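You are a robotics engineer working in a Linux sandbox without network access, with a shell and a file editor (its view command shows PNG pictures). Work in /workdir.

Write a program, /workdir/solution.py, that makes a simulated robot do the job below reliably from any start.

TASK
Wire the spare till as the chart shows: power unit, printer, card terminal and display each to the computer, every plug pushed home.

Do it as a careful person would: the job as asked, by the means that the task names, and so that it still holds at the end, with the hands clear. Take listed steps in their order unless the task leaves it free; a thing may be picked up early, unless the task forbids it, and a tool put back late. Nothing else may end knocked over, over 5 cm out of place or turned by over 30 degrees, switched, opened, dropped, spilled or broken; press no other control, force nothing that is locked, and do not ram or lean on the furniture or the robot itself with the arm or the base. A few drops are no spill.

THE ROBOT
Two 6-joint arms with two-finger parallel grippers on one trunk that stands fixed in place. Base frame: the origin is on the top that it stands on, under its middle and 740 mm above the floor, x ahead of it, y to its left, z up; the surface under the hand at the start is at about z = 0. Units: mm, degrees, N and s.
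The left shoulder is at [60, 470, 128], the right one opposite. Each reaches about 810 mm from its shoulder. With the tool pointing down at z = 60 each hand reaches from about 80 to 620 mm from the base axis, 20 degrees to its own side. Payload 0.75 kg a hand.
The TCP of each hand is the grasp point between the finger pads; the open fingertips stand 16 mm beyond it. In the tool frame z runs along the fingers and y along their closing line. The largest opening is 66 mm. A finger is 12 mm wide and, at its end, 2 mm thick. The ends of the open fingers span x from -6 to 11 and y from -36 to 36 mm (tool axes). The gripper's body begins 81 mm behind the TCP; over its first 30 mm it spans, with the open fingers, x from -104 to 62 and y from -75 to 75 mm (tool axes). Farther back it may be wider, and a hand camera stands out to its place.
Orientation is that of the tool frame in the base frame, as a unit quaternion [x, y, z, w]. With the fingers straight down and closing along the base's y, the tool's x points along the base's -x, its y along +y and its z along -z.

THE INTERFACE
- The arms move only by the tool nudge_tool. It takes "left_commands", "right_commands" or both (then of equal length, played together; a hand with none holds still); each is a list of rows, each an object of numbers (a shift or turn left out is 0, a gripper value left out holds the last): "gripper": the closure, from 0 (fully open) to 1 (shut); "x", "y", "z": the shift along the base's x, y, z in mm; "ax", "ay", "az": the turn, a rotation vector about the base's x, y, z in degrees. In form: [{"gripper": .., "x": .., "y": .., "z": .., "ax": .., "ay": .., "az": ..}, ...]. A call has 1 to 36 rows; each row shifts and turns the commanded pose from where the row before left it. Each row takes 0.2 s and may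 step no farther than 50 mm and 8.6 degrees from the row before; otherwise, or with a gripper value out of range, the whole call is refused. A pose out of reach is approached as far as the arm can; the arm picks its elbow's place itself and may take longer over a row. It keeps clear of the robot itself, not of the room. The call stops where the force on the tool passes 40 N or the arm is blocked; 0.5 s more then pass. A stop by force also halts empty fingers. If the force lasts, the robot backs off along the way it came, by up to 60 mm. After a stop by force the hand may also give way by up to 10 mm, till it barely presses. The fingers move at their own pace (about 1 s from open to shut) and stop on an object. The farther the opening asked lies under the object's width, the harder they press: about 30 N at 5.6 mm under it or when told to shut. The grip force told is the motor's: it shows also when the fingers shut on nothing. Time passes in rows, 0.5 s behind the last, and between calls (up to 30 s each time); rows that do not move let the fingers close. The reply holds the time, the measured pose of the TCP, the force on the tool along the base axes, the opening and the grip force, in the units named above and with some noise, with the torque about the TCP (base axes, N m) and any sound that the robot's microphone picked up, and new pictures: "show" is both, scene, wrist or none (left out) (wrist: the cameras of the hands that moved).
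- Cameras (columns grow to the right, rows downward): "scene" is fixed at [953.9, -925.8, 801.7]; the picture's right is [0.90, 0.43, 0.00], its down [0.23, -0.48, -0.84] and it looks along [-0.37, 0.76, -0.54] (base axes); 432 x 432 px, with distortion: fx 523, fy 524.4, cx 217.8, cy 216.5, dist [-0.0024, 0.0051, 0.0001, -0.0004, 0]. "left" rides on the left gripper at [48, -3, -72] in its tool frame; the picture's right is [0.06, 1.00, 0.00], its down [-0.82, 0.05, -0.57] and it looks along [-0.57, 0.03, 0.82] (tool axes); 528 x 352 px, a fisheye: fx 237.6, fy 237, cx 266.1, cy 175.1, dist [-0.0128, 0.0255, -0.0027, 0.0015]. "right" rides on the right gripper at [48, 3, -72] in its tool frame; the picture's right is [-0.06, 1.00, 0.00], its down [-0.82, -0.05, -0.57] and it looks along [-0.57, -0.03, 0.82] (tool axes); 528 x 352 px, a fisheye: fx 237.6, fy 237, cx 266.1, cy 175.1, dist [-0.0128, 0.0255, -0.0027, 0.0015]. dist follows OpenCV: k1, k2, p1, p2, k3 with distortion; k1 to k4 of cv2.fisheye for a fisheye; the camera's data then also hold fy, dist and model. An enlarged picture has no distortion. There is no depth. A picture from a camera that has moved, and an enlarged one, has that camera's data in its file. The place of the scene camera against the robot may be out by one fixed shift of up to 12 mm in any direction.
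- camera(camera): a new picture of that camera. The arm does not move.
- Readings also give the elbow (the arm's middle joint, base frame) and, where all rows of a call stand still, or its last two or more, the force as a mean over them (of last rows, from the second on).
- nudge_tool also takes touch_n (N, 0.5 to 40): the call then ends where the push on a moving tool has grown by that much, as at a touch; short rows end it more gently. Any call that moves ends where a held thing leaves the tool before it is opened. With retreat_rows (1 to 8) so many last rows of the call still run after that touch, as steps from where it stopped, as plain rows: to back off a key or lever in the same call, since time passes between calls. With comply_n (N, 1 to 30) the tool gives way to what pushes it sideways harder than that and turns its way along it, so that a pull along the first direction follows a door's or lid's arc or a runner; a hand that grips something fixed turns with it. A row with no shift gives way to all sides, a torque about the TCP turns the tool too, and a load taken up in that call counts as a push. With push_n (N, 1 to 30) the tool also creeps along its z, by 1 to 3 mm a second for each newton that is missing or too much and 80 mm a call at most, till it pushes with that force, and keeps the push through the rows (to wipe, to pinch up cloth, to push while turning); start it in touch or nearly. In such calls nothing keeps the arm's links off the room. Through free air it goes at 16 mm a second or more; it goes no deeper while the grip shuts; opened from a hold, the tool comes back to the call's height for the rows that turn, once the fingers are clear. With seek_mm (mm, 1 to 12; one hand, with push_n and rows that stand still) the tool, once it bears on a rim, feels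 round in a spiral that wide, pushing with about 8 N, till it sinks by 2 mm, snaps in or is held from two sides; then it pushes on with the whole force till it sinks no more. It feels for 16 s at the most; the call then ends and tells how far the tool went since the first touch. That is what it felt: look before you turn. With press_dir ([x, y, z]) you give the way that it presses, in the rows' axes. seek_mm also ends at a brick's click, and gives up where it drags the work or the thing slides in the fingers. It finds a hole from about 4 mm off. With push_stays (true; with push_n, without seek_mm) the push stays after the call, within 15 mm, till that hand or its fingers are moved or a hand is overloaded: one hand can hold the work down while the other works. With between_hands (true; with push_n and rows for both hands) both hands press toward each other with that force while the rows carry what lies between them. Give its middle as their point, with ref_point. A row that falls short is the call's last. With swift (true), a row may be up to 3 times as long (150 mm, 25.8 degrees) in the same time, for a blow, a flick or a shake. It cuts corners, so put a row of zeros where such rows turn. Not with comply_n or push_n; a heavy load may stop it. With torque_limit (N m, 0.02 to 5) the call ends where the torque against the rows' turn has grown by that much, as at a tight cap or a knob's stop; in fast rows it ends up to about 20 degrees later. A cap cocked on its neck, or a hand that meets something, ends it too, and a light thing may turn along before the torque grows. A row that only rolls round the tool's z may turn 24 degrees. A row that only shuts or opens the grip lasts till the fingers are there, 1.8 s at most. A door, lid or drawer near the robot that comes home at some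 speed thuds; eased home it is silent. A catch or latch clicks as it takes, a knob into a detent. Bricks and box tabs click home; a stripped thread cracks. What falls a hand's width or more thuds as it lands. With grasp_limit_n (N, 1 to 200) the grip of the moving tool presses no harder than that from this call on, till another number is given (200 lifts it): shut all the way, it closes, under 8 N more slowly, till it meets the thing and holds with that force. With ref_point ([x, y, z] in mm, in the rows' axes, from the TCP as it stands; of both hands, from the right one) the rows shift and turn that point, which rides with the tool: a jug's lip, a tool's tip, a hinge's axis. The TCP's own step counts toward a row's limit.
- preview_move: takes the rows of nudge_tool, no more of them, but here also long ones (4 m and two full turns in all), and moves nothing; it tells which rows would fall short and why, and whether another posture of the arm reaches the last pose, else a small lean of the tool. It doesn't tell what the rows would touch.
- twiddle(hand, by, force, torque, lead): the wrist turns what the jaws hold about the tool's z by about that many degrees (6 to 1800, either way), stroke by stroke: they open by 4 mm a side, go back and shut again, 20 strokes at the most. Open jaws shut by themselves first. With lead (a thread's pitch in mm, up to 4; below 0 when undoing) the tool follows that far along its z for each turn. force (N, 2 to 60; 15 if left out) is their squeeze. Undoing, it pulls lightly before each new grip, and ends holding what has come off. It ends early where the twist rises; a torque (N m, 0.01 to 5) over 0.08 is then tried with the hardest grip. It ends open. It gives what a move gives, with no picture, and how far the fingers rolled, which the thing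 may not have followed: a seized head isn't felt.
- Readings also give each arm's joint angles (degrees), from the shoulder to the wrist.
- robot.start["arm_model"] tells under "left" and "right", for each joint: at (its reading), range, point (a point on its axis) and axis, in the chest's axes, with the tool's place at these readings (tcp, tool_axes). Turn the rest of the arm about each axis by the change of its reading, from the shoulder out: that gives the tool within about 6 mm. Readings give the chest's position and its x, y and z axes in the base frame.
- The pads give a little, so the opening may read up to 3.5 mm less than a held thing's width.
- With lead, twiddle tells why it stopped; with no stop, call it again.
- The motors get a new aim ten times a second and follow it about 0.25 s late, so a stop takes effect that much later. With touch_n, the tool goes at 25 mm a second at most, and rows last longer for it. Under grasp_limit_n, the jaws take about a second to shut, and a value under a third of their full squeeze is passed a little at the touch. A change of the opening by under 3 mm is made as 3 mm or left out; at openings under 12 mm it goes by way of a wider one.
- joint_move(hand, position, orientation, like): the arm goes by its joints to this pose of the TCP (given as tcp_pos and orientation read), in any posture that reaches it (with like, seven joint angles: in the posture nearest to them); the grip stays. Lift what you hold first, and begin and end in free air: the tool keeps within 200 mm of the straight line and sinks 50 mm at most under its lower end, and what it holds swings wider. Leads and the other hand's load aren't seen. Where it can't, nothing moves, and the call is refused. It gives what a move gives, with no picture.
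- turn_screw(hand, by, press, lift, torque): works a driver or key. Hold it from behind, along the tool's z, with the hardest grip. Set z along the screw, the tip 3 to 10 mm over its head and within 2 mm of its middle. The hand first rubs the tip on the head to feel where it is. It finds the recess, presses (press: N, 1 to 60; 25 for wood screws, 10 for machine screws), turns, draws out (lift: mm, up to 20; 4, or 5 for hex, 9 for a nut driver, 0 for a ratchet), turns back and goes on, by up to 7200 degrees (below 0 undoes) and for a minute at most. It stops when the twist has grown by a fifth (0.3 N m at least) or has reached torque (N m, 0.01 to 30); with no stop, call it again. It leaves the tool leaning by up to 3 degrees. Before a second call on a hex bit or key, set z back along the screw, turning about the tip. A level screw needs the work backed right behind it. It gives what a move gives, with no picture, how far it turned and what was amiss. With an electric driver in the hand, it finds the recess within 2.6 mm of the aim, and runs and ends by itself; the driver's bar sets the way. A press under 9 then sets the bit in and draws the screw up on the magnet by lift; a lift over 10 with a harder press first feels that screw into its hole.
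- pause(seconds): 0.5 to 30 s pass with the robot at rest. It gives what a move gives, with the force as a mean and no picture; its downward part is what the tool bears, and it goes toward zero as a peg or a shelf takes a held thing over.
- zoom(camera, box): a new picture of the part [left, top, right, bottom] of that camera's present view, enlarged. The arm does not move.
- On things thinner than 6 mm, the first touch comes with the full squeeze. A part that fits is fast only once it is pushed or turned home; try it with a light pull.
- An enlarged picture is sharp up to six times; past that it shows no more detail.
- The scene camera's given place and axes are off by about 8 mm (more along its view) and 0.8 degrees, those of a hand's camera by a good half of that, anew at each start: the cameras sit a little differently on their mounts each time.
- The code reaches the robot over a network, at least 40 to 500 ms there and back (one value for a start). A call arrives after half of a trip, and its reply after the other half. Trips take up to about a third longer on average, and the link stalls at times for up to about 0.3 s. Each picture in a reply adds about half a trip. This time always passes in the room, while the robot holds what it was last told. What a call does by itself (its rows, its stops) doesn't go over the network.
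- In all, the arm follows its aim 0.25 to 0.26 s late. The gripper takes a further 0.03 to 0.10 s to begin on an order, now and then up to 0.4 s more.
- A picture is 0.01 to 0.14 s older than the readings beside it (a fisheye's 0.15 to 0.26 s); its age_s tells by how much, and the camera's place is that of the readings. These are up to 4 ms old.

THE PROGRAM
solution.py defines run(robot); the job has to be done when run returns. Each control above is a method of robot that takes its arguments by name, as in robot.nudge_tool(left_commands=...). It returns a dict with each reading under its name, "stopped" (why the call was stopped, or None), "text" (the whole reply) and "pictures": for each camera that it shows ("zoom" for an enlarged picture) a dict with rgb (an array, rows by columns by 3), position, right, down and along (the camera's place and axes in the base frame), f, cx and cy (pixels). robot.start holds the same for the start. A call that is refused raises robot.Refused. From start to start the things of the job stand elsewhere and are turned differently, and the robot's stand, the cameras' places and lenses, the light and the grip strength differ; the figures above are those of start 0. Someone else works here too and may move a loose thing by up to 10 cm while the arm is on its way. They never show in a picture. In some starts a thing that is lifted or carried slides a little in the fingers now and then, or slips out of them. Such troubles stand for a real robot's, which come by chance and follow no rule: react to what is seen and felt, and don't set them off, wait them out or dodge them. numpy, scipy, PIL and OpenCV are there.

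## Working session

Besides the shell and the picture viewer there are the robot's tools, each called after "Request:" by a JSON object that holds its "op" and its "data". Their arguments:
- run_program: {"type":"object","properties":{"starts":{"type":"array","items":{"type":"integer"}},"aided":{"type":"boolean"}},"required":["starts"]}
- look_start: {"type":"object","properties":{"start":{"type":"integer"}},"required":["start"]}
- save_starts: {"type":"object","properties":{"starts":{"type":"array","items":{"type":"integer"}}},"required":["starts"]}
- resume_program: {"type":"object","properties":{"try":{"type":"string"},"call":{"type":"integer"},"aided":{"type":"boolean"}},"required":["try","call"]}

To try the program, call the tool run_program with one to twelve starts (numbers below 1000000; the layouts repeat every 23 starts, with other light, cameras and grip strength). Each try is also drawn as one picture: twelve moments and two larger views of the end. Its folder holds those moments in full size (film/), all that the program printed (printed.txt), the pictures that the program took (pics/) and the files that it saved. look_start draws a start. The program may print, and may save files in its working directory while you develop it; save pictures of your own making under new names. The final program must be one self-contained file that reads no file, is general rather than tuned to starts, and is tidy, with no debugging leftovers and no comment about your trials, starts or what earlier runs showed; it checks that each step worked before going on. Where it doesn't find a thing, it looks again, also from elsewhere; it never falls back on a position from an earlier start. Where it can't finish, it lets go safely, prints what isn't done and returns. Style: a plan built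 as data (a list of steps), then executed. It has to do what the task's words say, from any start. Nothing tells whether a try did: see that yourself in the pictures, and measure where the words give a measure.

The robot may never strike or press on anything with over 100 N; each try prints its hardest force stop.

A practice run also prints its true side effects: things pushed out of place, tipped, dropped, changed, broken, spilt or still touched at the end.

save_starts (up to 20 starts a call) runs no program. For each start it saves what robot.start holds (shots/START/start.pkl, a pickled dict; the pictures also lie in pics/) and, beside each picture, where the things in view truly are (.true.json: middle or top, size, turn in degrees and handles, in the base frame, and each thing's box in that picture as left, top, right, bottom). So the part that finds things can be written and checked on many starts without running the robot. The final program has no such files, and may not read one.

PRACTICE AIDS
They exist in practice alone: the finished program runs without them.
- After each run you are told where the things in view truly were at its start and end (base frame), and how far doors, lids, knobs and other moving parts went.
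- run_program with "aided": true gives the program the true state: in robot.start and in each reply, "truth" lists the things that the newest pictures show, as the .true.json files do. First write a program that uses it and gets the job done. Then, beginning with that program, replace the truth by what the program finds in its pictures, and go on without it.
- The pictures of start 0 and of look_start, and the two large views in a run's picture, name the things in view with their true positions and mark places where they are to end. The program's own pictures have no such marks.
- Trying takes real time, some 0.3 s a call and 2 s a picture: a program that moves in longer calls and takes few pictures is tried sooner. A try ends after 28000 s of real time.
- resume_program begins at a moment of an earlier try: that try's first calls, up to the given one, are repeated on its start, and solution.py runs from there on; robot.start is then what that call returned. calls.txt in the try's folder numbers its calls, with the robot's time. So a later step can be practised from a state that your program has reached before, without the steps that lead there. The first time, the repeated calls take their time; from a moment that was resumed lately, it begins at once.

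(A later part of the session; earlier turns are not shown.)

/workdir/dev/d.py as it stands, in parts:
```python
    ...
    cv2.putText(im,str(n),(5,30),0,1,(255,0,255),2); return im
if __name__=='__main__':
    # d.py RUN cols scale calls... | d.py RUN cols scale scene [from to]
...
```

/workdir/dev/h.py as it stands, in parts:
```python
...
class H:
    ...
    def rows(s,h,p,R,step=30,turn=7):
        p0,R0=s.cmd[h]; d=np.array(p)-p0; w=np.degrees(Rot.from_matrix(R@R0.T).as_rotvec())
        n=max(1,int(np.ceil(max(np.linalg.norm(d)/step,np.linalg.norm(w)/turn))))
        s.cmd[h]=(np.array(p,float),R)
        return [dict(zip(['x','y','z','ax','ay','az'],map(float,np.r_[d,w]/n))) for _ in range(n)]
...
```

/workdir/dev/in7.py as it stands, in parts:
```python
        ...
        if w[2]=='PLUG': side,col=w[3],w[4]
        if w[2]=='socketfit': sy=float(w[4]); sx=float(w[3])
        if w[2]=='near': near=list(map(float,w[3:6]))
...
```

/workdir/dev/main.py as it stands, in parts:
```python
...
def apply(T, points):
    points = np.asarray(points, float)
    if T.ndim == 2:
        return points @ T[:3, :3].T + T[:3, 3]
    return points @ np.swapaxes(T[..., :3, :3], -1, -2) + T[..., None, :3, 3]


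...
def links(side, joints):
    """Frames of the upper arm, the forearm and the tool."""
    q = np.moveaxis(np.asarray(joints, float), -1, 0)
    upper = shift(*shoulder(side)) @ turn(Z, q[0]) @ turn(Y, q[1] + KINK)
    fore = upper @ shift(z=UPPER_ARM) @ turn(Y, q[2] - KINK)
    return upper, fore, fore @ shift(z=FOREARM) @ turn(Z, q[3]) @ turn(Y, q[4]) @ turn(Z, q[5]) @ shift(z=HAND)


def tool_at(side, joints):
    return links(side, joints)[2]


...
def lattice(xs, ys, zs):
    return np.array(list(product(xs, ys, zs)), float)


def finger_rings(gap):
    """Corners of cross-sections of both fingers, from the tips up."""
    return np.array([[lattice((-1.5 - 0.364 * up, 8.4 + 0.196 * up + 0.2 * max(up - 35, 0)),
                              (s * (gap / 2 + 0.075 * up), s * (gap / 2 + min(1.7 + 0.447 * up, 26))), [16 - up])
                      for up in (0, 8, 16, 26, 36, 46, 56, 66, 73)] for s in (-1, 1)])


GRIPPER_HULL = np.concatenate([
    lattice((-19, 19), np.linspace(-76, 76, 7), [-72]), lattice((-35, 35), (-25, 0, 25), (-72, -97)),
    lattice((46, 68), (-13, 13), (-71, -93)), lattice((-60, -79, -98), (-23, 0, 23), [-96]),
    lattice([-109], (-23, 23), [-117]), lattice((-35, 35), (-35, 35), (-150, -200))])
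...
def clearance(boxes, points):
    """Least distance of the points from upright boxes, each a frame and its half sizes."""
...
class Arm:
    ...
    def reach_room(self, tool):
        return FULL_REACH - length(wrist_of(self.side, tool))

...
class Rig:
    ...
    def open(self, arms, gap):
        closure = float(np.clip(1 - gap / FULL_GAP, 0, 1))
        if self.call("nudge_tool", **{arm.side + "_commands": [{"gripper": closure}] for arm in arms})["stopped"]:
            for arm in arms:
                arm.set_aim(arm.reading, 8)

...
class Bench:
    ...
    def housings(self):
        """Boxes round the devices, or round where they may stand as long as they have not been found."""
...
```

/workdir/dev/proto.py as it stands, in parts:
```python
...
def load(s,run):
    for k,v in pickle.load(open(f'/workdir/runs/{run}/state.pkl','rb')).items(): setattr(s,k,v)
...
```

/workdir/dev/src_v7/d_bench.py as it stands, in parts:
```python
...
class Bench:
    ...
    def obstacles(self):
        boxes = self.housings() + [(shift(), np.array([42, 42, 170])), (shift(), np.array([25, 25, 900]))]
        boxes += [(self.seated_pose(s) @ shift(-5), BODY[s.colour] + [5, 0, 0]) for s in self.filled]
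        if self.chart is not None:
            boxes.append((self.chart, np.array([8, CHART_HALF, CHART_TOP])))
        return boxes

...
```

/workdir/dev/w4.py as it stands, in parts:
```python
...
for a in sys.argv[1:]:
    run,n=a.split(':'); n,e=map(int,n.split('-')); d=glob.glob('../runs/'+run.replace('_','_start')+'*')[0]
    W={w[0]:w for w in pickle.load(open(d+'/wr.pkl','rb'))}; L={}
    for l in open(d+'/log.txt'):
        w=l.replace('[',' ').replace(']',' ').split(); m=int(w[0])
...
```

```bash
cd /workdir/dev; grep -n "def finger_rings" -B3 -A16 src/a_base.py; grep -n "def arm_clearance" -B42 -A14 src/*.py | cut -d- -f3- | cut -c1-170; grep -n "def obstacles" -A22 src/d_bench.py; grep -n "^DEVICES" -A8 src/*.py; sed -n 1,50p src/e_grips.py
```

```text
200-    return np.array(list(product(xs, ys, zs)), float)
201-
202-
203:def finger_rings(gap):
204-    """Corners of cross-sections of both fingers, from the tips up."""
205-    return np.array([[lattice((-1.5 - 0.364 * up, 8.4 + 0.196 * up + 0.2 * max(up - 35, 0)),
206-                              (s * (gap / 2 + 0.075 * up), s * (gap / 2 + min(1.7 + 0.447 * up, 26))), [16 - up])
207-                      for up in (0, 8, 16, 26, 36, 46, 56, 66, 73)] for s in (-1, 1)])
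208-
209-
210-GRIPPER_HULL = np.concatenate([
211-    lattice((-19, 19), np.linspace(-76, 76, 7), [-72]), lattice((-35, 35), (-25, 0, 25), (-72, -97)),
212-    lattice((46, 68), (-13, 13), (-71, -93)), lattice((-60, -79, -98), (-23, 0, 23), [-96]),
213-    lattice([-109], (-23, 23), [-117]), lattice((-35, 35), (-35, 35), (-150, -200))])
214-LINK_HULL = lattice((-30, 30), (-68, -23, 23, 68), np.linspace(30, 330, 11))
215-
216-
217-def clearance(boxes, points):
218-    """Least distance of the points from upright boxes, each a frame and its half sizes."""
219-    least = np.full(points.shape[:-2], np.inf)


def pointing_down(heading, lean=0.0):
    """The tool with its camera behind the heading; with a lean, the wrist is ahead of the fingers."""
    return turn(Z, heading) @ turn(Y, 180 + np.asarray(lean))


def lattice(xs, ys, zs):
    return np.array(list(product(xs, ys, zs)), float)


def finger_rings(gap):
    """Corners of cross-sections of both fingers, from the tips up."""
    return np.array([[lattice((-1.5 - 0.364 * up, 8.4 + 0.196 * up + 0.2 * max(up - 35, 0)),
                              (s * (gap / 2 + 0.075 * up), s * (gap / 2 + min(1.7 + 0.447 * up, 26))), [16 - up])
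                      for up in (0, 8, 16, 26, 36, 46, 56, 66, 73)] for s in (-1, 1)])


GRIPPER_HULL = np.concatenate([
    lattice((-19, 19), np.linspace(-76, 76, 7), [-72]), lattice((-35, 35), (-25, 0, 25), (-72, -97)),
    lattice((46, 68), (-13, 13), (-71, -93)), lattice((-60, -79, -98), (-23, 0, 23), [-96]),
    lattice([-109], (-23, 23), [-117]), lattice((-35, 35), (-35, 35), (-150, -200))])
LINK_HULL = lattice((-30, 30), (-68, -23, 23, 68), np.linspace(30, 330, 11))


def clearance(boxes, points):
    """Least distance of the points from upright boxes, each a frame and its half sizes."""
    least = np.full(points.shape[:-2], np.inf)
    for T, half in boxes:
        beyond = np.abs((points - T[:3, 3]) @ T[:3, :3]) - half
        distance = length(np.maximum(beyond, 0)) + np.minimum(beyond.max(-1), 0)
        least = np.minimum(least, distance.min(-1))
    return least


def base_clearance(side, tool):
    """Room that the gripper has left at its own arm's base, by which of its sides faces it."""
    outward = (tool[..., :3, 3] - shoulder(side)) * [1, 1, 0]
    x, y = (np.sum(unit(outward) * tool[..., :3, axis], -1) for axis in (X, Y))
    return length(outward) - 134 - 28 * np.maximum(x, 0) - 42 * np.abs(y) + np.maximum(tool[..., 2, 3] - 80, 0)


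src/a_base.py:234:def arm_clearance(boxes, side, joints, gap):
    """Room between an arm and the boxes. The links and the table get some more than the gripper."""
    upper, fore, tool = links(side, joints)
    body = apply(tool, GRIPPER_HULL)
    hand = np.concatenate([body, apply(tool, finger_rings(gap).reshape(-1, 3))], -2)
    arm = np.concatenate([apply(upper, LINK_HULL), apply(fore, LINK_HULL)], -2)
    return np.min([clearance(boxes, hand), clearance(boxes, arm) - 4, body[..., 2].min(-1) - 15,
                   base_clearance(side, tool)], 0)


64:    def obstacles(self):
65-        boxes = self.housings() + [(shift(), np.array([42, 42, 170])), (shift(), np.array([25, 25, 900]))]
66-        boxes += [(self.seated_pose(s) @ shift(-5), BODY[s.colour] + [5, 0, 0]) for s in self.filled]
67-        if self.chart is not None:
68-            boxes.append((self.chart, np.array([8, CHART_HALF, CHART_TOP])))
69-        return boxes
70-
71-    def note(self, arm, view, point, mark):
72-        reading = None if arm is None else arm.reading
73-        self.sightings.append(Sighting(arm, reading, apply(inverse(view.pose), point), mark))
74-        if isinstance(mark, Socket):
75-            self.along.setdefault(mark, self.local(point)[1])
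76-
77-    def note_labels(self, arm, view):
78-        """Takes the labels on the row's line for those of the computer or of their colour's device."""
79-        for colour in COLOURS:
80-            if arm is None:
81-                points, slack = find_labels(view, colour, yaw_of(self.row) + 180, (8, 8, 1, .3, .3, 2)), 30
82-            else:
83-                points, slack = find_labels(view, colour, yaw_of(self.row) + 180, (8, 8, 8, 3, 3, 3), [VIVID]), 60
84-                points = [point for point in points if length(point - view.pose[:3, 3]) < HAND_SIGHT]
85-            x, y, _ = self.local(np.reshape(points, (-1, 3))).T
86-            for socket in (Socket(colour, "computer"), Socket(colour, DEVICES[colour])):
src/a_base.py:19:DEVICES = {"red": "power unit", "blue": "printer", "yellow": "card terminal", "green": "display"}
src/a_base.py-20-COLOURS = tuple(DEVICES)
src/a_base.py-21-HUES = {"red": (0, 27), "blue": (222, 36), "yellow": (52, 24), "green": (125, 44)}
src/a_base.py-22-
src/a_base.py-23-BODY = {colour: np.array([15, 10.5 if colour == "green" else 8, 6.0]) for colour in COLOURS}
src/a_base.py-24-TIP = {"red": (9.6, 2.72, 2.72), "blue": (9, 6, 2.25), "yellow": (13, 5.87, 4), "green": (9, 7, 2.25)}
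src/a_base.py-25-ROUNDING, RELIEF, CHAMFER, LYING_Z = 1.85, 10.0, 1.65, 6.0
src/a_base.py-26-RIM = {"red": (3.7, 3.7), "blue": (7.1, 3.15), "yellow": (6.95, 4.95), "green": (8.1, 3.15)}
src/a_base.py-27-LABEL, LABEL_UP, SOCKET_Z, SOCKET_PITCH = (20.1, 6.3), 19.7, 36.0, 52.0
# ------------------------------------------------------------------------------------ choosing grips

PAD = shift(3.5, 0, 12)  # the middle of what the fingertips grip, in the tool's frame
REAR = -9.0  # where a plug is gripped to be pushed in, from its middle
HOVER = 42.0
SAG = 2.5  # how far a plug's tip dips as the arm gives under the push
UNREADY = 1.5  # the cost of a plug that has to be moved before it can be plugged in
SPOT_AXES = range(-195, -44, 15), range(-300, 301, 15), range(-110, 111, 10)  # x, y and yaw before a socket

# How the hand stands to a plug. Roll and skew only serve to reach it: the jaws turn the plug as they shut.
Grip = namedtuple("Grip", "along heading lean roll skew")
# How a socket is served: the arm, its wrist's roll, the leans with their costs, and the cost of each spot.
Entry = namedtuple("Entry", "arm roll leans readiness")
Move = namedtuple("Move", "arm socket plug grip spots")  # with no spots, the plug goes into its socket


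def jaw_gap(colour, grip):
    return 2 * BODY[colour][1] + 13 + np.abs(grip.skew) / 3


def above_table(tool, gap, room=1.3):
    """The pose, raised as far as keeps the fingertips off the table."""
    lowest = apply(tool, finger_rings(gap)[:, 0].reshape(-1, 3))[..., 2].min(-1)
    return shift(z=np.maximum(room - lowest, 0)) @ tool


def gripping(colour, plug, grip):
    """The tool's pose to take a plug that lies on the table."""
    tool = plug @ shift(grip.along) @ turn(Z, grip.skew) @ turn(X, grip.roll) @ pointing_down(grip.heading, grip.lean)
    return above_table(tool @ inverse(PAD), 2 * BODY[colour][1] + 10)


def hold_of(colour, grip):
    """The tool's pose in the frame of the plug, once the jaws have shut."""
    return shift(z=-LYING_Z) @ gripping(colour, shift(z=LYING_Z), grip._replace(roll=0, skew=0))


def tip_of(colour):
    return shift(BODY[colour][0] + TIP[colour][0])


def options(*choices):
    return np.array(list(product(*choices)), float).T


def shortfall(room, enough):
    """A cost that grows from 0 at enough room to 1 at none, and steeply beyond."""
    return np.maximum(1 - room / enough, 0) ** 2 + 10 * np.maximum(-room / enough, 0)
```

```bash
cd /workdir/dev; grep -n "def housings" -A10 src/d_bench.py; grep -n "^HOUSINGS" -A10 src/*.py; cat > cl.py <<'E'
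from d import *
import zlib,re,main as M
sys.modules['main']=M
def parts(boxes,side,joints,gap):
    upper,fore,tool=links(side,joints); out={}
    fr=finger_rings(gap); dense=np.concatenate([np.linspace(fr[:,i],fr[:,i+1],6).reshape(-1,3) for i in range(8)])
    LH=lattice((-30,30),np.linspace(-68,68,9),np.linspace(30,330,61))
    for name,p in (('body',apply(tool,GRIPPER_HULL)),('fing',apply(tool,dense)),('upper',apply(upper,LH)),('fore',apply(fore,LH))):
        c=[clearance([b],p) for b in boxes]; out[name]=(round(float(min(c)),1),int(np.argmin(c)))
    return out
if __name__=='__main__':
    run,ck=sys.argv[1].split(':'); d=glob.glob('../runs/'+run.replace('_','_start'))[0]
    F,STEP,what,args=pickle.loads(zlib.decompress(pickle.load(open(d+'/ck.pkl','rb'))[int(ck)])); arm=args[0]
    for a in sys.argv[2:]:
        run,ns=a.split(':'); W={w[0]:w for w in pickle.load(open(glob.glob('../runs/'+run.replace('_','_start'))[0]+'/wr.pkl','rb'))}
        for n in map(int,ns.split(',')):
            j=W[n][3][arm.side][0]+arm.offsets
            print(run,n,j.round(1),parts(F.bench.obstacles(),arm.side,j,21),'room %.0f'%arm.reach_room(tool_at(arm.side,j)))
E
python cl.py 049_222:866 054_222:886,899,918,948,967,1005,1024,1043,1100 053_222:890,921 049_222:885,1220
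```

```text
53:    def housings(self):
54-        """Boxes round the devices, or round where they may stand as long as they have not been found."""
55-        if self.row is None:
56-            return [(shift(500), np.array([300, TABLE_HALF, 135]))]
57-        places = {"computer": 0.0, **{s.device: y for s, y in self.along.items() if s.device != "computer"}}
58-        boxes = [(y, box) for device, y in places.items() for box in HOUSINGS[device]]
59-        if len(places) < len(HOUSINGS):
60-            boxes.append((0.0, (0, 150, 420, 138)))
61-        return [(self.row @ shift(-(near + far) / 2, y), np.array([(far - near) / 2, half, top]))
62-                for y, (near, far, half, top) in boxes]
63-
src/a_base.py:34:HOUSINGS = {
src/a_base.py-35-    "computer": [(0, 140, 110, 72)],
src/a_base.py-36-    "power unit": [(0, 110, 30, 70)],
src/a_base.py-37-    "printer": [(0, 140, 55, 96), (33, 108, 48, 108), (98, 112, 40, 135)],
src/a_base.py-38-    "card terminal": [(0, 150, 40, 72)],
src/a_base.py-39-    "display": [(0, 75, 50, 70), (46, 74, 67, 138)],
src/a_base.py-40-}
src/a_base.py-41-
src/a_base.py-42-
src/a_base.py-43-class Trouble(Exception):
src/a_base.py-44-    """A step did not work."""
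054_222 886 [  52.2   50.5   45.6  -10.2   76.9 -126.2] {'body': (37.1, 0), 'fing': (-0.2, 0), 'upper': (34.8, 17), 'fore': (53.5, 17)} room 24
054_222 899 [  52.2   45.7   55.   -11.4   67.5 -124.5] {'body': (33.9, 0), 'fing': (-0.7, 0), 'upper': (34.6, 17), 'fore': (43.6, 17)} room 40
054_222 918 [  51.5   42.3   61.5  -10.7   60.5 -124. ] {'body': (30.6, 0), 'fing': (-0.7, 0), 'upper': (37.8, 17), 'fore': (40.9, 17)} room 54
054_222 948 [  53.5   45.2   56.3  -15.9   66.7 -122.3] {'body': (32.4, 0), 'fing': (-1.0, 0), 'upper': (29.3, 17), 'fore': (37.0, 17)} room 43
054_222 967 [  52.5   42.9   60.7  -13.8   61.4 -122.6] {'body': (31.1, 0), 'fing': (-0.4, 0), 'upper': (33.7, 17), 'fore': (37.2, 17)} room 52
054_222 1005 [  54.2   44.7   57.5  -18.7   65.9 -120.1] {'body': (32.0, 0), 'fing': (-0.5, 0), 'upper': (25.8, 17), 'fore': (32.2, 17)} room 45
054_222 1024 [  53.2   42.    62.5  -17.2   60.3 -119.5] {'body': (30.3, 0), 'fing': (-0.7, 0), 'upper': (30.2, 17), 'fore': (32.2, 17)} room 56
054_222 1043 [  54.9   48.2   51.1  -20.6   72.6 -119.5] {'body': (29.6, 0), 'fing': (-0.7, 0), 'upper': (23.0, 17), 'fore': (36.1, 17)} room 33
054_222 1100 [  55.1   48.4   50.5  -20.9   73.2 -119.7] {'body': (30.8, 0), 'fing': (-0.7, 0), 'upper': (21.8, 17), 'fore': (35.2, 17)} room 32
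053_222 890 [  51.2   46.3   53.3   -7.1   69.3 -127.7] {'body': (36.0, 0), 'fing': (-0.4, 0), 'upper': (39.3, 17), 'fore': (50.0, 17)} room 37
053_222 921 [  51.7   46.    54.2   -8.9   68.2 -126.7] {'body': (34.8, 0), 'fing': (-0.6, 0), 'upper': (37.2, 17), 'fore': (47.0, 17)} room 39
049_222 885 [  51.2   46.2   53.6   -7.7   69.1 -126.1] {'body': (35.7, 0), 'fing': (-0.3, 0), 'upper': (39.1, 17), 'fore': (49.5, 17)} room 38
049_222 1220 [  51.9   50.3   44.8   -8.1   78.6 -127. ] {'body': (43.2, 0), 'fing': (-0.8, 0), 'upper': (36.1, 17), 'fore': (55.0, 17)} room 22
```

```bash
cd /workdir/dev; cat > cl2.py <<'E'
from cl import *
for d in sorted(sum([glob.glob('../runs/'+p) for p in sys.argv[2:]],[])):
    CK=pickle.load(open(d+'/ck.pkl','rb')); W={w[0]:w for w in pickle.load(open(d+'/wr.pkl','rb'))}; cur=None; rows=[]
    for l in open(d+'/log.txt'):
        w=l.replace('[',' ').replace(']',' ').replace('(',' ').replace(')',' ').split(); n=int(w[0])
        if w[2]=='PLUG':
            F,_,_,args=pickle.loads(zlib.decompress(CK[n])); cur=dict(n=n,arm=args[0],F=F,col=w[4],dev=w[5],ev=[]); rows.append(cur)
        if not cur: continue
        if w[2]=='hold': hold=w[3:8]
        if w[2]=='socketfit': cur['dy']=470-float(w[4])*SIDES[cur['arm'].side]
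        if w[2]=='push' or w[2]=='enter':
            if w[2]=='enter' and w[3]=='0': cur['ev'].append(None)
            cur['ev'][-1]=(n,hold,w[4],'snap' in w)
    for r in rows:
        if r.get('dy',0)<float(sys.argv[1]): continue
        a=r['arm']; s=''
        for n,hold,depth,snap in (r['ev'] if len(r['ev'])<3 else [r['ev'][0],r['ev'][-1]]):
            j=W[n][3][a.side][0]+a.offsets
            s+=' | x%s z%s lean %s roll %s: d %s%s fing %.1f room %.0f'%(hold[0],hold[2],hold[3],hold[4],depth,'*'*snap,parts(r['F'].bench.housings(),a.side,j,21)['fing'][0],a.reach_room(tool_at(a.side,j)))
        print(d[-3:],r['n'],r['col'][0],r['dev'][:4],'%.0f'%r['dy'],s)
E
python cl2.py 400 '049*'; python cl2.py 0 '049*220' '049*223'
```

```text
205 461 r comp 441  | x-9.4 z-1.5 lean 0.2 roll -1.2: d 11.6* fing 4.2 room 17
205 586 b comp 447  | x-9.2 z-0.2 lean 10.2 roll 0.2: d 3.9 fing 1.3 room 23 | x-9.2 z-0.4 lean 12.9 roll 1.: d 0.5 fing 1.1 room 30
205 668 b comp 447  | x-7.8 z-0.2 lean 9.8 roll 0.2: d 3.7 fing 1.0 room 23 | x-7.5 z0.1 lean 12.1 roll 0.5: d -0.4 fing 0.9 room 29
205 839 b comp 447  | x-10. z-0.1 lean 10.3 roll -0.1: d 0.6 fing 5.7 room 19 | x-9.4 z0.4 lean 10.6 roll 0.4: d 2.8 fing 1.4 room 25
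205 1009 b comp 448  | x-9.6 z-0.1 lean 10.1 roll 0.3: d 6.9 fing 1.4 room 22 | x-9.9 z0.1 lean 11.1 roll 0.4: d 8.1* fing 1.6 room 16
214 737 y comp 447  | x-9.9 z2.1 lean 7.8 roll 0.4: d 11.2 fing 2.7 room 18 | x-9.6 z4. lean 8.8 roll 0.: d 13.6* fing -0.2 room 17
214 949 g comp 442  | x-8.8 z0.6 lean 7.8 roll 0.3: d -0.5 fing 5.7 room 18 | x-8.6 z1.1 lean 14.9 roll -0.3: d -1.1 fing 0.2 room 36
214 1075 g comp 440  | x-9.7 z0.4 lean 7.3 roll 0.2: d 9.9* fing 2.0 room 16
215 719 y comp 445  | x-10.7 z4.4 lean 7.1 roll -0.3: d 15.4* fing -0.1 room 17
215 860 g comp 444  | x-10. z0.1 lean 9.9 roll 0.1: d 6.2 fing -0.2 room 20 | x-10.1 z-0. lean 13.8 roll 0.5: d 2. fing -0.0 room 26
215 966 g comp 444  | x-10.2 z0.1 lean 9.8 roll 0.2: d 8.1* fing 0.5 room 17
217 727 y comp 442 
217 771 y comp 443  | x-9. z-1.1 lean 6. roll 0.5: d 11.2 fing 1.8 room 16 | x-9.3 z-1. lean 6. roll 0.7: d 11.2* fing 1.6 room 16
217 1068 g comp 446  | x-10.5 z1.1 lean 9.8 roll 0.2: d 4. fing 1.1 room 21 | x-10.3 z1.3 lean 11.4 roll 0.3: d 7.3* fing 0.7 room 15
218 707 y comp 446  | x-11.1 z0.3 lean 7.4 roll 0.8: d 13.7* fing 1.0 room 18
218 840 g comp 442  | x-9.3 z0.2 lean 7.5 roll 0.8: d 7.6* fing -0.8 room 24
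219 676 y comp 449  | x-12.4 z-0.6 lean 6.8 roll -0.1: d 13.1* fing 1.1 room 17
219 805 g comp 440  | x-8.3 z-0.4 lean 5.4 roll 1.2: d 4.1 fing 2.0 room 24 | x-8.3 z-0.1 lean 3.1 roll 1.1: d 8.8* fing -0.6 room 22
220 718 y comp 450  | x-10.2 z1.7 lean 8.2 roll 0.4: d 13.1* fing -0.5 room 16
220 803 g comp 440  | x-10.2 z0.1 lean 8. roll 0.1: d 9.* fing -1.2 room 24
221 549 b comp 443  | x-10. z-0.1 lean 6.4 roll -0.2: d 10.4* fing -0.2 room 20
221 626 y comp 445  | x-9.1 z0.7 lean 8.2 roll -0.3: d 15.2* fing -0.9 room 20
222 866 g comp 447  | x-9.2 z1.9 lean 12.2 roll -3.9: d 1.8 fing -0.3 room 38 | x-8.8 z2.8 lean 14.9 roll 0.3: d 0.6 fing -0.6 room 30
222 1026 g comp 446  | x-10.1 z0.6 lean 11.8 roll -0.7: d 0.5 fing 3.5 room 27 | x-9.6 z0.9 lean 15.6 roll 0.9: d 0.7 fing 0.9 room 30
222 1182 g comp 446  | x-10.4 z4.7 lean 12.5 roll -0.2: d 0.5 fing 6.8 room 25 | x-10.3 z5.1 lean 10.2 roll 0.: d 7.9* fing 1.1 room 23
223 485 b comp 445  | x-8.7 z-0.6 lean 1.9 roll 0.3: d 10.5* fing 2.3 room 33
223 631 y comp 442  | x-10.3 z-0. lean 2.4 roll -0.1: d 15.1* fing 6.8 room 25
224 720 y comp 451  | x-9.6 z-1.9 lean 7.2 roll 0.2: d 11.6* fing -1.1 room 18
224 854 g comp 437  | x-10. z0. lean 6.2 roll 0.9: d 9.6* fing 2.0 room 23
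225 677 y comp 444  | x-8.5 z-0.3 lean 7. roll 0.2: d 12.1 fing -0.4 room 18 | x-8.9 z-0.3 lean 7. roll 0.3: d 11.8* fing -0.4 room 17
225 858 g comp 444  | x-9.1 z0.3 lean 9.6 roll 0.2: d 5.8 fing 0.2 room 23 | x-9.3 z0.2 lean 11.4 roll 0.6: d 7.2* fing 0.5 room 17
220 323 b prin 224  | x-10. z2.6 lean -10.9 roll 0.: d 9.9* fing 19.0 room 78
220 372 b comp 395  | x-10.2 z-0.9 lean 1.9 roll 0.1: d 8.6* fing 5.4 room 36
220 480 r powe 112  | x-9.2 z1. lean 4.6 roll 0.2: d 10.4* fing 4.0 room 181
220 528 r comp 344  | x-9.6 z-1.5 lean 0.3 roll 0.3: d 10.6* fing 5.4 room 62
220 629 y card 340  | x-9. z-1. lean -6.6 roll 1.: d 14.1* fing 6.7 room 55
220 718 y comp 450  | x-10.2 z1.7 lean 8.2 roll 0.4: d 13.1* fing -0.5 room 16
220 803 g comp 440  | x-10.2 z0.1 lean 8. roll 0.1: d 9.* fing -1.2 room 24
220 850 g disp 216  | x-9.4 z1.4 lean 2.2 roll 0.2: d 8.6* fing 4.6 room 146
223 357 r powe 161  | x-8.9 z-1.1 lean 0. roll 0.8: d 11.* fing 4.5 room 205
223 406 r comp 394  | x-8.7 z-1.2 lean -0.1 roll 0.2: d 10.1* fing 4.6 room 64
223 485 b comp 445  | x-8.7 z-0.6 lean 1.9 roll 0.3: d 10.5* fing 2.3 room 33
223 531 b prin 277  | x-9.4 z-0.8 lean -6.1 roll 0.1: d 11.1* fing 5.2 room 127
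223 631 y comp 442  | x-10.3 z-0. lean 2.4 roll -0.1: d 15.1* fing 6.8 room 25
223 682 y card 288  | x-9.6 z0.5 lean 7.5 roll 0.3: d 12.7* fing 5.6 room 135
223 769 g disp 169  | x-9. z-0.3 lean 2.2 roll -0.4: d 9.* fing 3.1 room 212
223 819 g comp 391  | x-9.2 z-1. lean 2. roll 0.1: d 9.6* fing 2.1 room 79
```

```bash
cd /workdir/dev; grep -n "REAR\|leans" src/*.py | cut -c1-190; grep -n "def entry" -A32 src/e_grips.py | sed -n 35,110p
```

```text
src/a_base.py:144:UPPER_ARM, FOREARM, HAND, KINK = 305.9, 300.0, 199.7, 11.24
src/a_base.py:163:    return upper, fore, fore @ shift(z=FOREARM) @ turn(Z, q[3]) @ turn(Y, q[4]) @ turn(Z, q[5]) @ shift(z=HAND)
src/a_base.py:178:    bend = np.arccos((span ** 2 - UPPER_ARM ** 2 - FOREARM ** 2) / (2 * UPPER_ARM * FOREARM))
src/a_base.py:180:        FOREARM * np.sin(bend), UPPER_ARM + FOREARM * np.cos(bend))
src/e_grips.py:4:REAR = -9.0  # where a plug is gripped to be pushed in, from its middle
src/e_grips.py:12:# How a socket is served: the arm, its wrist's roll, the leans with their costs, and the cost of each spot.
src/e_grips.py:13:Entry = namedtuple("Entry", "arm roll leans readiness")
src/e_grips.py:67:        cost, _, roll = best_entry(bench, arm, socket, hold_of(socket.colour, Grip(REAR, 0, lean, 0, 0)))
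src/e_grips.py:109:        leans = {lean: cost - least for cost, its, lean, _ in choices if its is arm and cost < least + 0.5}
src/e_grips.py:113:        for lean in {best, min(leans)}:
src/e_grips.py:114:            joints, cost = self.strain(arm, gripping(self.colour, spots, Grip(REAR, 0, lean, 0, 0)))
src/e_grips.py:115:            cost += leans[lean]
src/e_grips.py:119:        return Entry(arm, roll, leans, gaussian_filter(readiness, (0.7, 0.7, 1.2)))
src/e_grips.py:122:        points = apply(plugs, lattice((-26, REAR, 6, 22), [0], [0]))
src/e_grips.py:196:        for lean, extra in entry.leans.items():
src/e_grips.py:197:            cost, grip, roll = self.best_grip(entry.arm, plug, REAR, 0, lean)
src/e_grips.py:244:    """The tool's poses to hold a cord at these frames. It leans less once it is well off the table."""
src/f_job.py:614:        grip = Grip(REAR, 0, lean, 0, 0)
```

```bash
cd /workdir/dev; sed -n 84,242p src/e_grips.py; sed -n 505,721p src/f_job.py
```

```text
class Router:
    """Finds the next move that brings a lead's plugs nearer to their sockets. Costs count in extra moves."""

    def __init__(self, bench, colour, chance):
        self.bench, self.colour, self.chance = bench, colour, chance
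        self.boxes = bench.obstacles()
        left, right = bench.sockets(colour)
        self.mate, self.side = {left: right, right: left}, {left: 1, right: -1}
        self.entries = {socket: self.find_entry(socket) for socket in (left, right) if socket not in bench.filled}
        self.others = bench.clutter(colour)

    def strain(self, arm, tool):
        """Joint angles for a pose near the table, and the cost of being close to the arm's limits there."""
        joints = joints_for(arm.side, tool)
        reach = arm.reach_room(shift(z=15) @ tool) - 2
        return joints, 0.5 * (shortfall(reach, 14) + shortfall(arm.joint_room(joints) - 1, 6))

    def crowding(self, arm, joints):
        return 0.5 * shortfall(arm_clearance(self.boxes, arm.side, joints, 2 * BODY[self.colour][1] + 18) - 2, 8)

    def find_entry(self, socket):
        choices = list(entry_choices(self.bench, socket))
        least, arm, best, roll = min(choices, key=lambda choice: choice[0])
        if least > 4:
            raise Trouble("neither hand reaches the socket")
        leans = {lean: cost - least for cost, its, lean, _ in choices if its is arm and cost < least + 0.5}
        x, y, yaw = np.meshgrid(*SPOT_AXES, indexing="ij")
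        spots = self.bench.socket_pose(socket) @ flat(x, y, LYING_Z - SOCKET_Z, yaw)
        readiness = np.full(x.shape, UNREADY)
        for lean in {best, min(leans)}:
            joints, cost = self.strain(arm, gripping(self.colour, spots, Grip(REAR, 0, lean, 0, 0)))
            cost += leans[lean]
            better = (cost < readiness) & (np.abs(joints[..., 5] - roll) < 150)
            cost[better] += self.crowding(arm, joints[better])
            readiness[better] = np.minimum(cost, readiness)[better]
        return Entry(arm, roll, leans, gaussian_filter(readiness, (0.7, 0.7, 1.2)))

    def clutter(self, plugs):
        points = apply(plugs, lattice((-26, REAR, 6, 22), [0], [0]))
        return nearness(self.others, points, [22, 36, 26, 20]) @ [0.6, 2.5, 1, 0.5]

    def to_go(self, socket, plugs):
        """The cost of getting a plug that lies like this into its socket."""
        entry, local = self.entries[socket], inverse(self.bench.socket_pose(socket)) @ plugs.reshape(-1, 4, 4)
        x, y, yaw = place = local[:, 0, 3], local[:, 1, 3], yaw_of(local)
        index = [(value - axis.start) / axis.step for value, axis in zip(place, SPOT_AXES)]
        cost = map_coordinates(entry.readiness, index, order=1, cval=UNREADY) + np.hypot(x + 70, y) / 600 + np.abs(yaw) / 400
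        beyond = np.maximum(stretch(entry.arm.side, plugs) - 650, 0)
        return cost.reshape(plugs.shape[:-2]) + beyond / 80 + self.clutter(plugs)

    def afterwards(self, first, plugs):
        """The same for the lead's other plug, once the first is in."""
        second, seated = self.mate[first], self.bench.seated_pose(first)
        local = apply(inverse(seated), plugs[..., :3, 3])
        hemmed_in = np.clip((55 - self.side[second] * local[..., 1]) / 35, 0, 1.5)
        dragged = np.maximum(length(local) - 260, 0) / 100
        return self.to_go(second, sprung(plugs, seated, self.side[second])) + hemmed_in + dragged

    def outlook(self, plugs):
        """The cost of finishing the lead, with its loose plugs given by their sockets."""
        if len(plugs) == 1:
            (socket, plug), = plugs.items()
            return self.afterwards(self.mate[socket], plug)
        return np.minimum(*(self.to_go(a, plugs[a]) + self.afterwards(a, plugs[b]) for a, b in permutations(plugs)))

    def lay_costs(self, lays):
        return self.outlook({socket: lays @ shift(0, side * LEAD_WIDTH / 2, LYING_Z) for socket, side in self.side.items()})

    def loose_plugs(self):
        """The loose plugs by their sockets, such that the lead does not cross itself."""
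        def crossing(plugs):
            return sum(side * apply(inverse(a), b[:3, 3])[1] for side, a, b in zip((1, -1), plugs, plugs[::-1]))

        return dict(zip(self.entries, min(permutations(self.bench.plugs), key=crossing)))

    def spots(self, socket):
        """Places to put a socket's plug down, with their costs."""
        plugs, mate, side = self.loose_plugs(), self.mate[socket], self.side[socket]
        x, y, yaw = options((62, 78, 95, 115, 140), range(-400, 401, 16), range(60, 301, 12))
        spots = self.bench.row @ flat(x, y, LYING_Z, yaw)
        spots = spots[clearance(self.boxes, apply(spots, [[-30, 0, 0], [0, 0, 0], [28, 0, 0]])) > 25]
        if mate in plugs:
            cost = self.outlook({socket: sprung(spots, plugs[mate], side), mate: sprung(plugs[mate], spots, -side)})
            cost += np.maximum(length((spots - plugs[mate])[:, :3, 3]) - 240, 0) / 100
        else:
            cost = self.outlook({socket: spots})
        cord, way = self.bench.cords[self.colour], inverse(plugs[socket]) @ spots
        own = cKDTree(cord[length(cord - plugs[socket][:3, 3]) > 40, :2])
        cost += 0.4 * nearness(own, spots[:, :3, 3], 30) + length(way[:, :3, 3]) / 1000 + np.abs(yaw_of(way)) / 800
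        return spots, cost + self.chance(len(spots))

    def set_down(self, arm, hold, wrist_roll, spots, spot_costs):
        """The best pose in which to let go of a held plug, with its cost."""
        rolls = np.array([0, -12, 12, -24, 24])
        tools = above_table(spots[:, None] @ turn(X, rolls) @ hold, 2 * BODY[self.colour][1] + 10, 2)
        joints, cost = self.strain(arm, tools)
        cost += spot_costs[:, None] + (rolls / 40) ** 2 + shortfall(170 - np.abs(joints[..., 5] - wrist_roll), 20)
        best = np.argsort(cost, axis=None)[:150]
        cost = cost.ravel()[best] + self.crowding(arm, joints.reshape(-1, 6)[best])
        return cost.min(), tools.reshape(-1, 4, 4)[best[cost.argmin()]]

    def best_grip(self, arm, plug, along, heading, lean):
        roll, skew = options((0, -5, 5, -10, 10), (0, -9, 9, -18, 18, -27, 27))
        joints, cost = self.strain(arm, gripping(self.colour, plug, Grip(along, heading, lean, roll, skew)))
        cost += self.crowding(arm, joints) + 0.3 * (roll / 10) ** 2 + 0.2 * (skew / 18) ** 2
        i = cost.argmin()
        return cost[i] + self.chance(1)[0], Grip(along, heading, lean, roll[i], skew[i]), joints[i, 5]

    def moves(self, socket, plugs, detour):
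        """The ways to take a socket's plug, to plug it in or to put it elsewhere, each with its cost."""
        entry, plug, mate = self.entries[socket], plugs[socket], self.mate[socket]
        rest = self.afterwards(socket, plugs[mate]) if mate in plugs else 0
        for lean, extra in entry.leans.items():
            cost, grip, roll = self.best_grip(entry.arm, plug, REAR, 0, lean)
            if cost < 0.6 + detour and abs(roll - entry.roll) < 190:
                yield cost + extra + rest + 0.6 * (grip.roll / 10) ** 2, Move(entry.arm, socket, plug, grip, None)
        spots = self.spots(socket)
        for arm, heading, lean in product(self.bench.rig.arms, (0, 180), (-37, -25, -12, 0, 12, 25, 37)):
            cost, grip, roll = self.best_grip(arm, plug, -2, heading, lean)
            if cost < 1:
                onward = self.set_down(arm, hold_of(self.colour, grip), roll, *spots)[0]
                if onward < 12:
                    yield detour + cost + onward + 0.25 * (lean / 37) ** 2, Move(arm, socket, plug, grip, spots)

    def next_move(self, detour):
        """The best move, given the cost of one that does not plug in."""
        plugs = self.loose_plugs()
        moves = [move for socket in plugs for move in self.moves(socket, plugs, detour)]
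        return min(moves, key=lambda move: move[0])[1] if moves else None


# ------------------------------------------------------------------------------------- carrying leads

FINGERTIP, PINCH_GAP = shift(3.5, 0, 16), 18.0

# In the frame of a slack lead, which is between its plugs: its points, and the way of its bend as it is laid.
SLACK_LEAD = np.r_[lattice(range(25, -201, -15), (-25, 25), [0]), lattice([-222], (-15, 15), [0])]
LAYING = shift([38, 38, -20, -90, -148, -194, -220, -BEND_BACK], 0, [305, 250, 218, 180, 138, 90, 45, 8])
LIFTING = shift([0, 0, 25, 70, 110], 0, [0, HOVER, 140, 230, 305])  # from where the bend lay

# A hold on a cord: where, how its normal is turned from the lead's heading, how the hand stands, and the lift.
Pinch = namedtuple("Pinch", "cost arm spot off heading lean lift")
Haul = namedtuple("Haul", "cost pinch lay swing laying final")


def cheapest(hauls):
    return min((haul for haul in hauls if haul.cost < 12), key=lambda haul: haul.cost, default=None)


def within_reach(arm, tools):
    """The poses, tilted about the fingertips towards the shoulder as far as the arm's reach demands."""
    points = (tools @ FINGERTIP)[..., :3, 3]
    pivot = flat(*np.moveaxis(points, -1, 0), bearing(points - shoulder(arm.side)))
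    local, tilt = inverse(pivot) @ tools, np.zeros(tools.shape[:-2])
    for _ in range(14):
        tilt += np.clip((14 - arm.reach_room(pivot @ turn(Y, -tilt) @ local)) / 3.7, 0, 8)
    return pivot @ turn(Y, -tilt) @ local


                self.tug(colour, apply(bench.row, [-1e5, 0, 0]))
                continue
            bend, haul = bench.bend(colour, 15), None
            if bend is not None:
                haul = cheapest(Hauler(bench, colour, self.chance).hauls(bend, goal_costs, relay_cost))
            if haul is None:
                self.tug(colour, [*bench.plugs, bench.row][0][:3, 3])
                continue
            self.haul(colour, haul)
            if haul.final:
                return
            relay_cost *= 3
        raise Trouble("the lead does not get there")

    def clear_away(self, colour):
        """Takes a lead beyond the end of the row where its device stands, to a place of its own."""
        bench = self.bench
        side = np.sign(sum(map(bench.along.get, bench.sockets(colour))))

        def costs(lays):
            points = apply(lays, SLACK_LEAD[::3])
            x, y, _ = np.moveaxis(bench.local(points), -1, 0)
            short = ROW_HALF + np.interp(x, (20, 80), (70, 0)) - side * y
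            cost = (np.maximum(short, 0) / 40 + np.hypot(2 * (x - 110), y) / 1000).mean(1)
            cost += np.maximum(x - TABLE_FRONT + 40, np.abs(y) - TABLE_HALF + 60).max(1).clip(0) / 100
            cost += 0.3 * (1 + side * lays[:, :3, X] @ bench.row[:3, Y])  # best with the plugs towards the middle
            points = points[cost < 3]
            cost[cost < 3] += (3 * nearness(bench.clutter(colour), points, 50) + 0.3 * ~bench.in_sight(points)).mean(1)
            return cost

        self.move_lead(colour, costs)

    def lay_out(self, colour):
        self.move_lead(colour, lambda lays: Router(self.bench, colour, self.chance).lay_costs(lays))

    # Plugs

    def gripping_as_seen(self, arm, colour, plug, grip):
        """The tool's pose for a grip. It follows a plug that a twist in its cord rolls, as far as there is room."""
        table = apply(plug, CORNERS * BODY[colour])[:, 2].min()
        roll = np.degrees(np.arcsin(plug[2, Y]))
        lying = flat(*plug[:2, 3], apply(plug, [grip.along, 0, 0])[2] - table, yaw_of(plug))
        tools = shift(z=table) @ gripping(colour, lying @ turn(X, np.linspace(roll * (abs(roll) > 6), 0, 6)), grip)
        joints = joints_for(arm.side, tools)
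        room = np.min([arm.reach_room(tools), arm.joint_room(joints),
                       arm_clearance(self.bench.obstacles(), arm.side, joints, arm.gap)], 0)
        return tools[np.minimum(room, 3).argmax()]

    def pick(self, arm, colour, plug, grip):
        """Takes a plug off the table, guided by the hand's camera. Gives the tool's pose in the plug's frame."""
        rig, bench = self.rig, self.bench
        rig.open([arm], jaw_gap(colour, grip))
        self.travel(arm, shift(z=HOVER) @ gripping(colour, plug, grip), floor=CARRY_Z)
        rig.play({arm: [arm.aim]}, 0)
        view = rig.hand_view(arm, arm.box_round(plug[:3, 3], 65))
        bench.hide_devices(view, 12)
        near = find_plugs(view, colour, lambda points: length(points - plug[:3, 3]) < 35)
        seen = min(near, key=lambda found: length(step_between(plug, found)), default=plug)
        seen, share, _ = refine_plug(view, colour, seen, (5, 5, 5, 4, 4, 4))
        if share < 0.4 or length(step_between(plug, seen)[[0, 1, 5]]) > 28:
            raise Trouble("the plug is not where it was seen")
        bench.note(arm, view, seen[:3, 3], bench.scene_ray(plug[:3, 3]))

        rig.glide(arm, shift(z=15) @ self.gripping_as_seen(arm, colour, seen, grip))
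        view = rig.hand_view(arm, arm.box_round(seen[:3, 3], 36))
        seen, share, _ = refine_plug(view, colour, seen, (4, 4, 4, 3, 3, 3))
        if share < 0.4:
            raise Trouble("the plug is not between the fingers")
        rig.settle(arm, self.gripping_as_seen(arm, colour, seen, grip), PAD, GRIP_TOLERANCE)
        if seen[2, X] < -0.08:  # its springy cord lifts its rear, so it is pressed flat in a light grip
            rig.open([arm], 2 * BODY[colour][1] - 2)
            rig.sink(arm, arm.pose[2, 3] - 10, arm.pose[2, 3])
            DBG("flattened", arm.gap, arm.squeeze, arm.pose)
        rig.open([arm], 0)
        if abs(arm.gap + 1.3 - 2 * BODY[colour][1]) > 1.6:
            raise Trouble(f"the jaws shut to {arm.gap} mm, which is not the plug's width")
        if bench.clutter(colour).query((seen @ tip_of(colour))[:2, 3])[0] < 12:
            rig.glide(arm, shift(*-20 * seen[:2, X], 6) @ arm.pose)  # out from under another cord
        rig.glide(arm, shift(z=HOVER) @ arm.pose)
        return see_hold(rig, arm, colour, hold_of(colour, grip), LOOSE_HOLD)

    def put_down(self, arm, tool):
        self.travel(arm, shift(z=HOVER) @ tool, 16, CARRY_Z)
        self.rig.glide(arm, shift(z=1) @ tool, 8)
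        self.release(arm)

    def plug_in(self, arm, socket, hold):
        """Tells whether the plug went home. If it did not, it is still held."""
        insertion = Insertion(self.bench, arm, socket, hold)
        if not insertion.feasible:
            return False
        self.travel(arm, shift(z=15) @ insertion.tool(-24), 16, CARRY_Z)
        return self.insert(insertion)

    def insert(self, insertion):
        self.doubtful.add(insertion.socket)
        home = insertion.run()
        if home or insertion.place[0] > 0:
            self.release(insertion.arm)
            if not home:
                raise Trouble("the plug sticks in its socket without having snapped home")
            self.bench.filled.add(insertion.socket)
        self.doubtful.discard(insertion.socket)
        return home

    def reseat(self, socket):
        """Looks whether a plug has been left in a socket, and pushes it home unless it sits flush."""
        rig, bench, colour = self.rig, self.bench, socket.colour
        _, arm, lean, _ = min(entry_choices(bench, socket), key=lambda choice: choice[0])
        grip = Grip(REAR, 0, lean, 0, 0)
        rig.open([arm], FULL_GAP)
        self.travel(arm, shift(z=HOVER) @ gripping(colour, bench.seated_pose(socket), grip), floor=CARRY_Z)
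        rig.play({arm: [arm.aim]})
        view = rig.hand_view(arm, arm.box_round(bench.socket_pose(socket)[:3, 3], 55))
        seated = fit_label(view, colour, bench.socket_pose(socket), (8, 8, 8, .3, .3, .3))[0] @ shift(-BODY[colour][0])
        plug, _, share = max((fit_plug(view, colour, seated @ shift(-out), (6, 1, 1e-3, 1, 1, 3)) for out in (0, 4, 8)),
                             key=lambda fit: fit[2])
        out = -(inverse(seated) @ plug)[0, 3]
        DBG("reseat", out, share, seated, plug)
        if share < 0.4 or out > TIP[colour][0]:
            self.doubtful.discard(socket)
        elif out < 1.8:
            self.doubtful.discard(socket)
            bench.filled.add(socket)
        else:
            rig.open([arm], jaw_gap(colour, grip))
            rig.settle(arm, self.gripping_as_seen(arm, colour, plug, grip), PAD, GRIP_TOLERANCE)
            rig.open([arm], 0)
            insertion = Insertion(bench, arm, socket, inverse(plug) @ arm.pose)
            insertion.pose = plug @ shift(out + BODY[colour][0])
            insertion.pose[:3, :3] = seated[:3, :3]
            if not self.insert(insertion):
                raise Trouble("the plug has come out again")

    def rearrange(self, colour):
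        seated = [self.bench.seated_pose(socket) for socket in self.bench.filled if socket.colour == colour]
        if seated:
            self.tug(colour, seated[0][:3, 3])
        else:
            self.lay_out(colour)

    def connect(self, colour):
        """Plugs a lead in. The more often its plugs have been shifted in vain, the more awkward a grip will do."""
        bench, detour = self.bench, 0.6
        for socket in self.doubtful & set(bench.sockets(colour)):
            self.reseat(socket)
        if self.setbacks > 1 and bench.loose(colour):
            self.rearrange(colour)
        while bench.loose(colour):
            if detour > 2.5:
                raise Trouble("a plug does not come to lie so that it can be plugged in")
            found = self.find_lead(colour, lambda: len(bench.plugs) == bench.loose(colour))
            router = Router(bench, colour, self.chance)
            move = router.next_move(detour) if found else None
            detour += 0.45
            if move is None:
                self.rearrange(colour)
                continue
            arm, socket, plug, grip, spots = move
            hold = self.pick(arm, colour, plug, grip)
            if not spots and self.plug_in(arm, socket, hold):
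                detour = 0.6
            else:
                hold = hold if spots else see_hold(self.rig, arm, colour, hold, LOOSE_HOLD)
                self.put_down(arm, router.set_down(arm, hold, arm.joints[5], *spots or router.spots(socket))[1])

    def inspect(self):
        """Sees that each plug is still in its socket, with a hand's camera where the scene camera does not show it."""
        bench = self.bench
        self.park()
        scene = bench.table_view()
        for socket in sorted(bench.filled):
            place = bench.seated_pose(socket)[:3, 3]
            if not bench.shows_plug(scene, socket) and not bench.shows_plug(self.look_at(place), socket):
                bench.filled.remove(socket)


# ---------------------------------------------------------------------------------------------- plan

Step = namedtuple("Step", "purpose skill arguments tries")

SURVEY = [Step("find the computer", Fitter.find_row, (), 2),
          Step("stand the chart clear of the arms", Fitter.set_chart_aside, (), 3),
          Step("find the other devices", Fitter.find_devices, (), 3),
          Step("see how the leads lie", Fitter.find_snags, (), 2)]


def wiring_plan(snags, cramped):
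    """Leads that would later be handed over a plugged one are cleared away first, the freer of two before the other."""
    near, far = (sorted(pair, key=snags.get) for pair in (("blue", "red"), ("green", "yellow")))
    cleared, near = (far + near[:1], near[::-1]) if cramped else (far, near)
    plan = [Step(f"clear the {colour} lead away", Fitter.clear_away, (colour,), 4) for colour in cleared]
    for colour in near + ["yellow", "green"]:
        plan += [Step(f"lay the {colour} lead before its sockets", Fitter.lay_out, (colour,), 4),
                 Step(f"connect the {DEVICES[colour]}", Fitter.connect, (colour,), 5)]
    plan += [Step("inspect the plugs", Fitter.inspect, (), 2)]
    plan += [Step(f"finish connecting the {DEVICES[colour]}", Fitter.connect, (colour,), 3) for colour in COLOURS]
    return plan + [Step("put the chart back", Fitter.put_chart_back, (), 4), Step("clear the hands", Fitter.park, (), 2)]


def execute(fitter, plan):
    """Does the steps in turn. Tells whether the job can go on, which needs the computer to have been found."""
    for step in plan:
        if not fitter.attempt(*step):
            print(f"Not done: {step.purpose}")
        if fitter.bench.row is None:
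            return False
    return True


def run(robot):
    fitter = Fitter(robot)
    if execute(fitter, SURVEY):
        execute(fitter, wiring_plan(fitter.snags, fitter.bench.cramped))
    for colour in COLOURS:
        if fitter.bench.loose(colour):
            print(f"Not done: the {DEVICES[colour]} is not connected")
```

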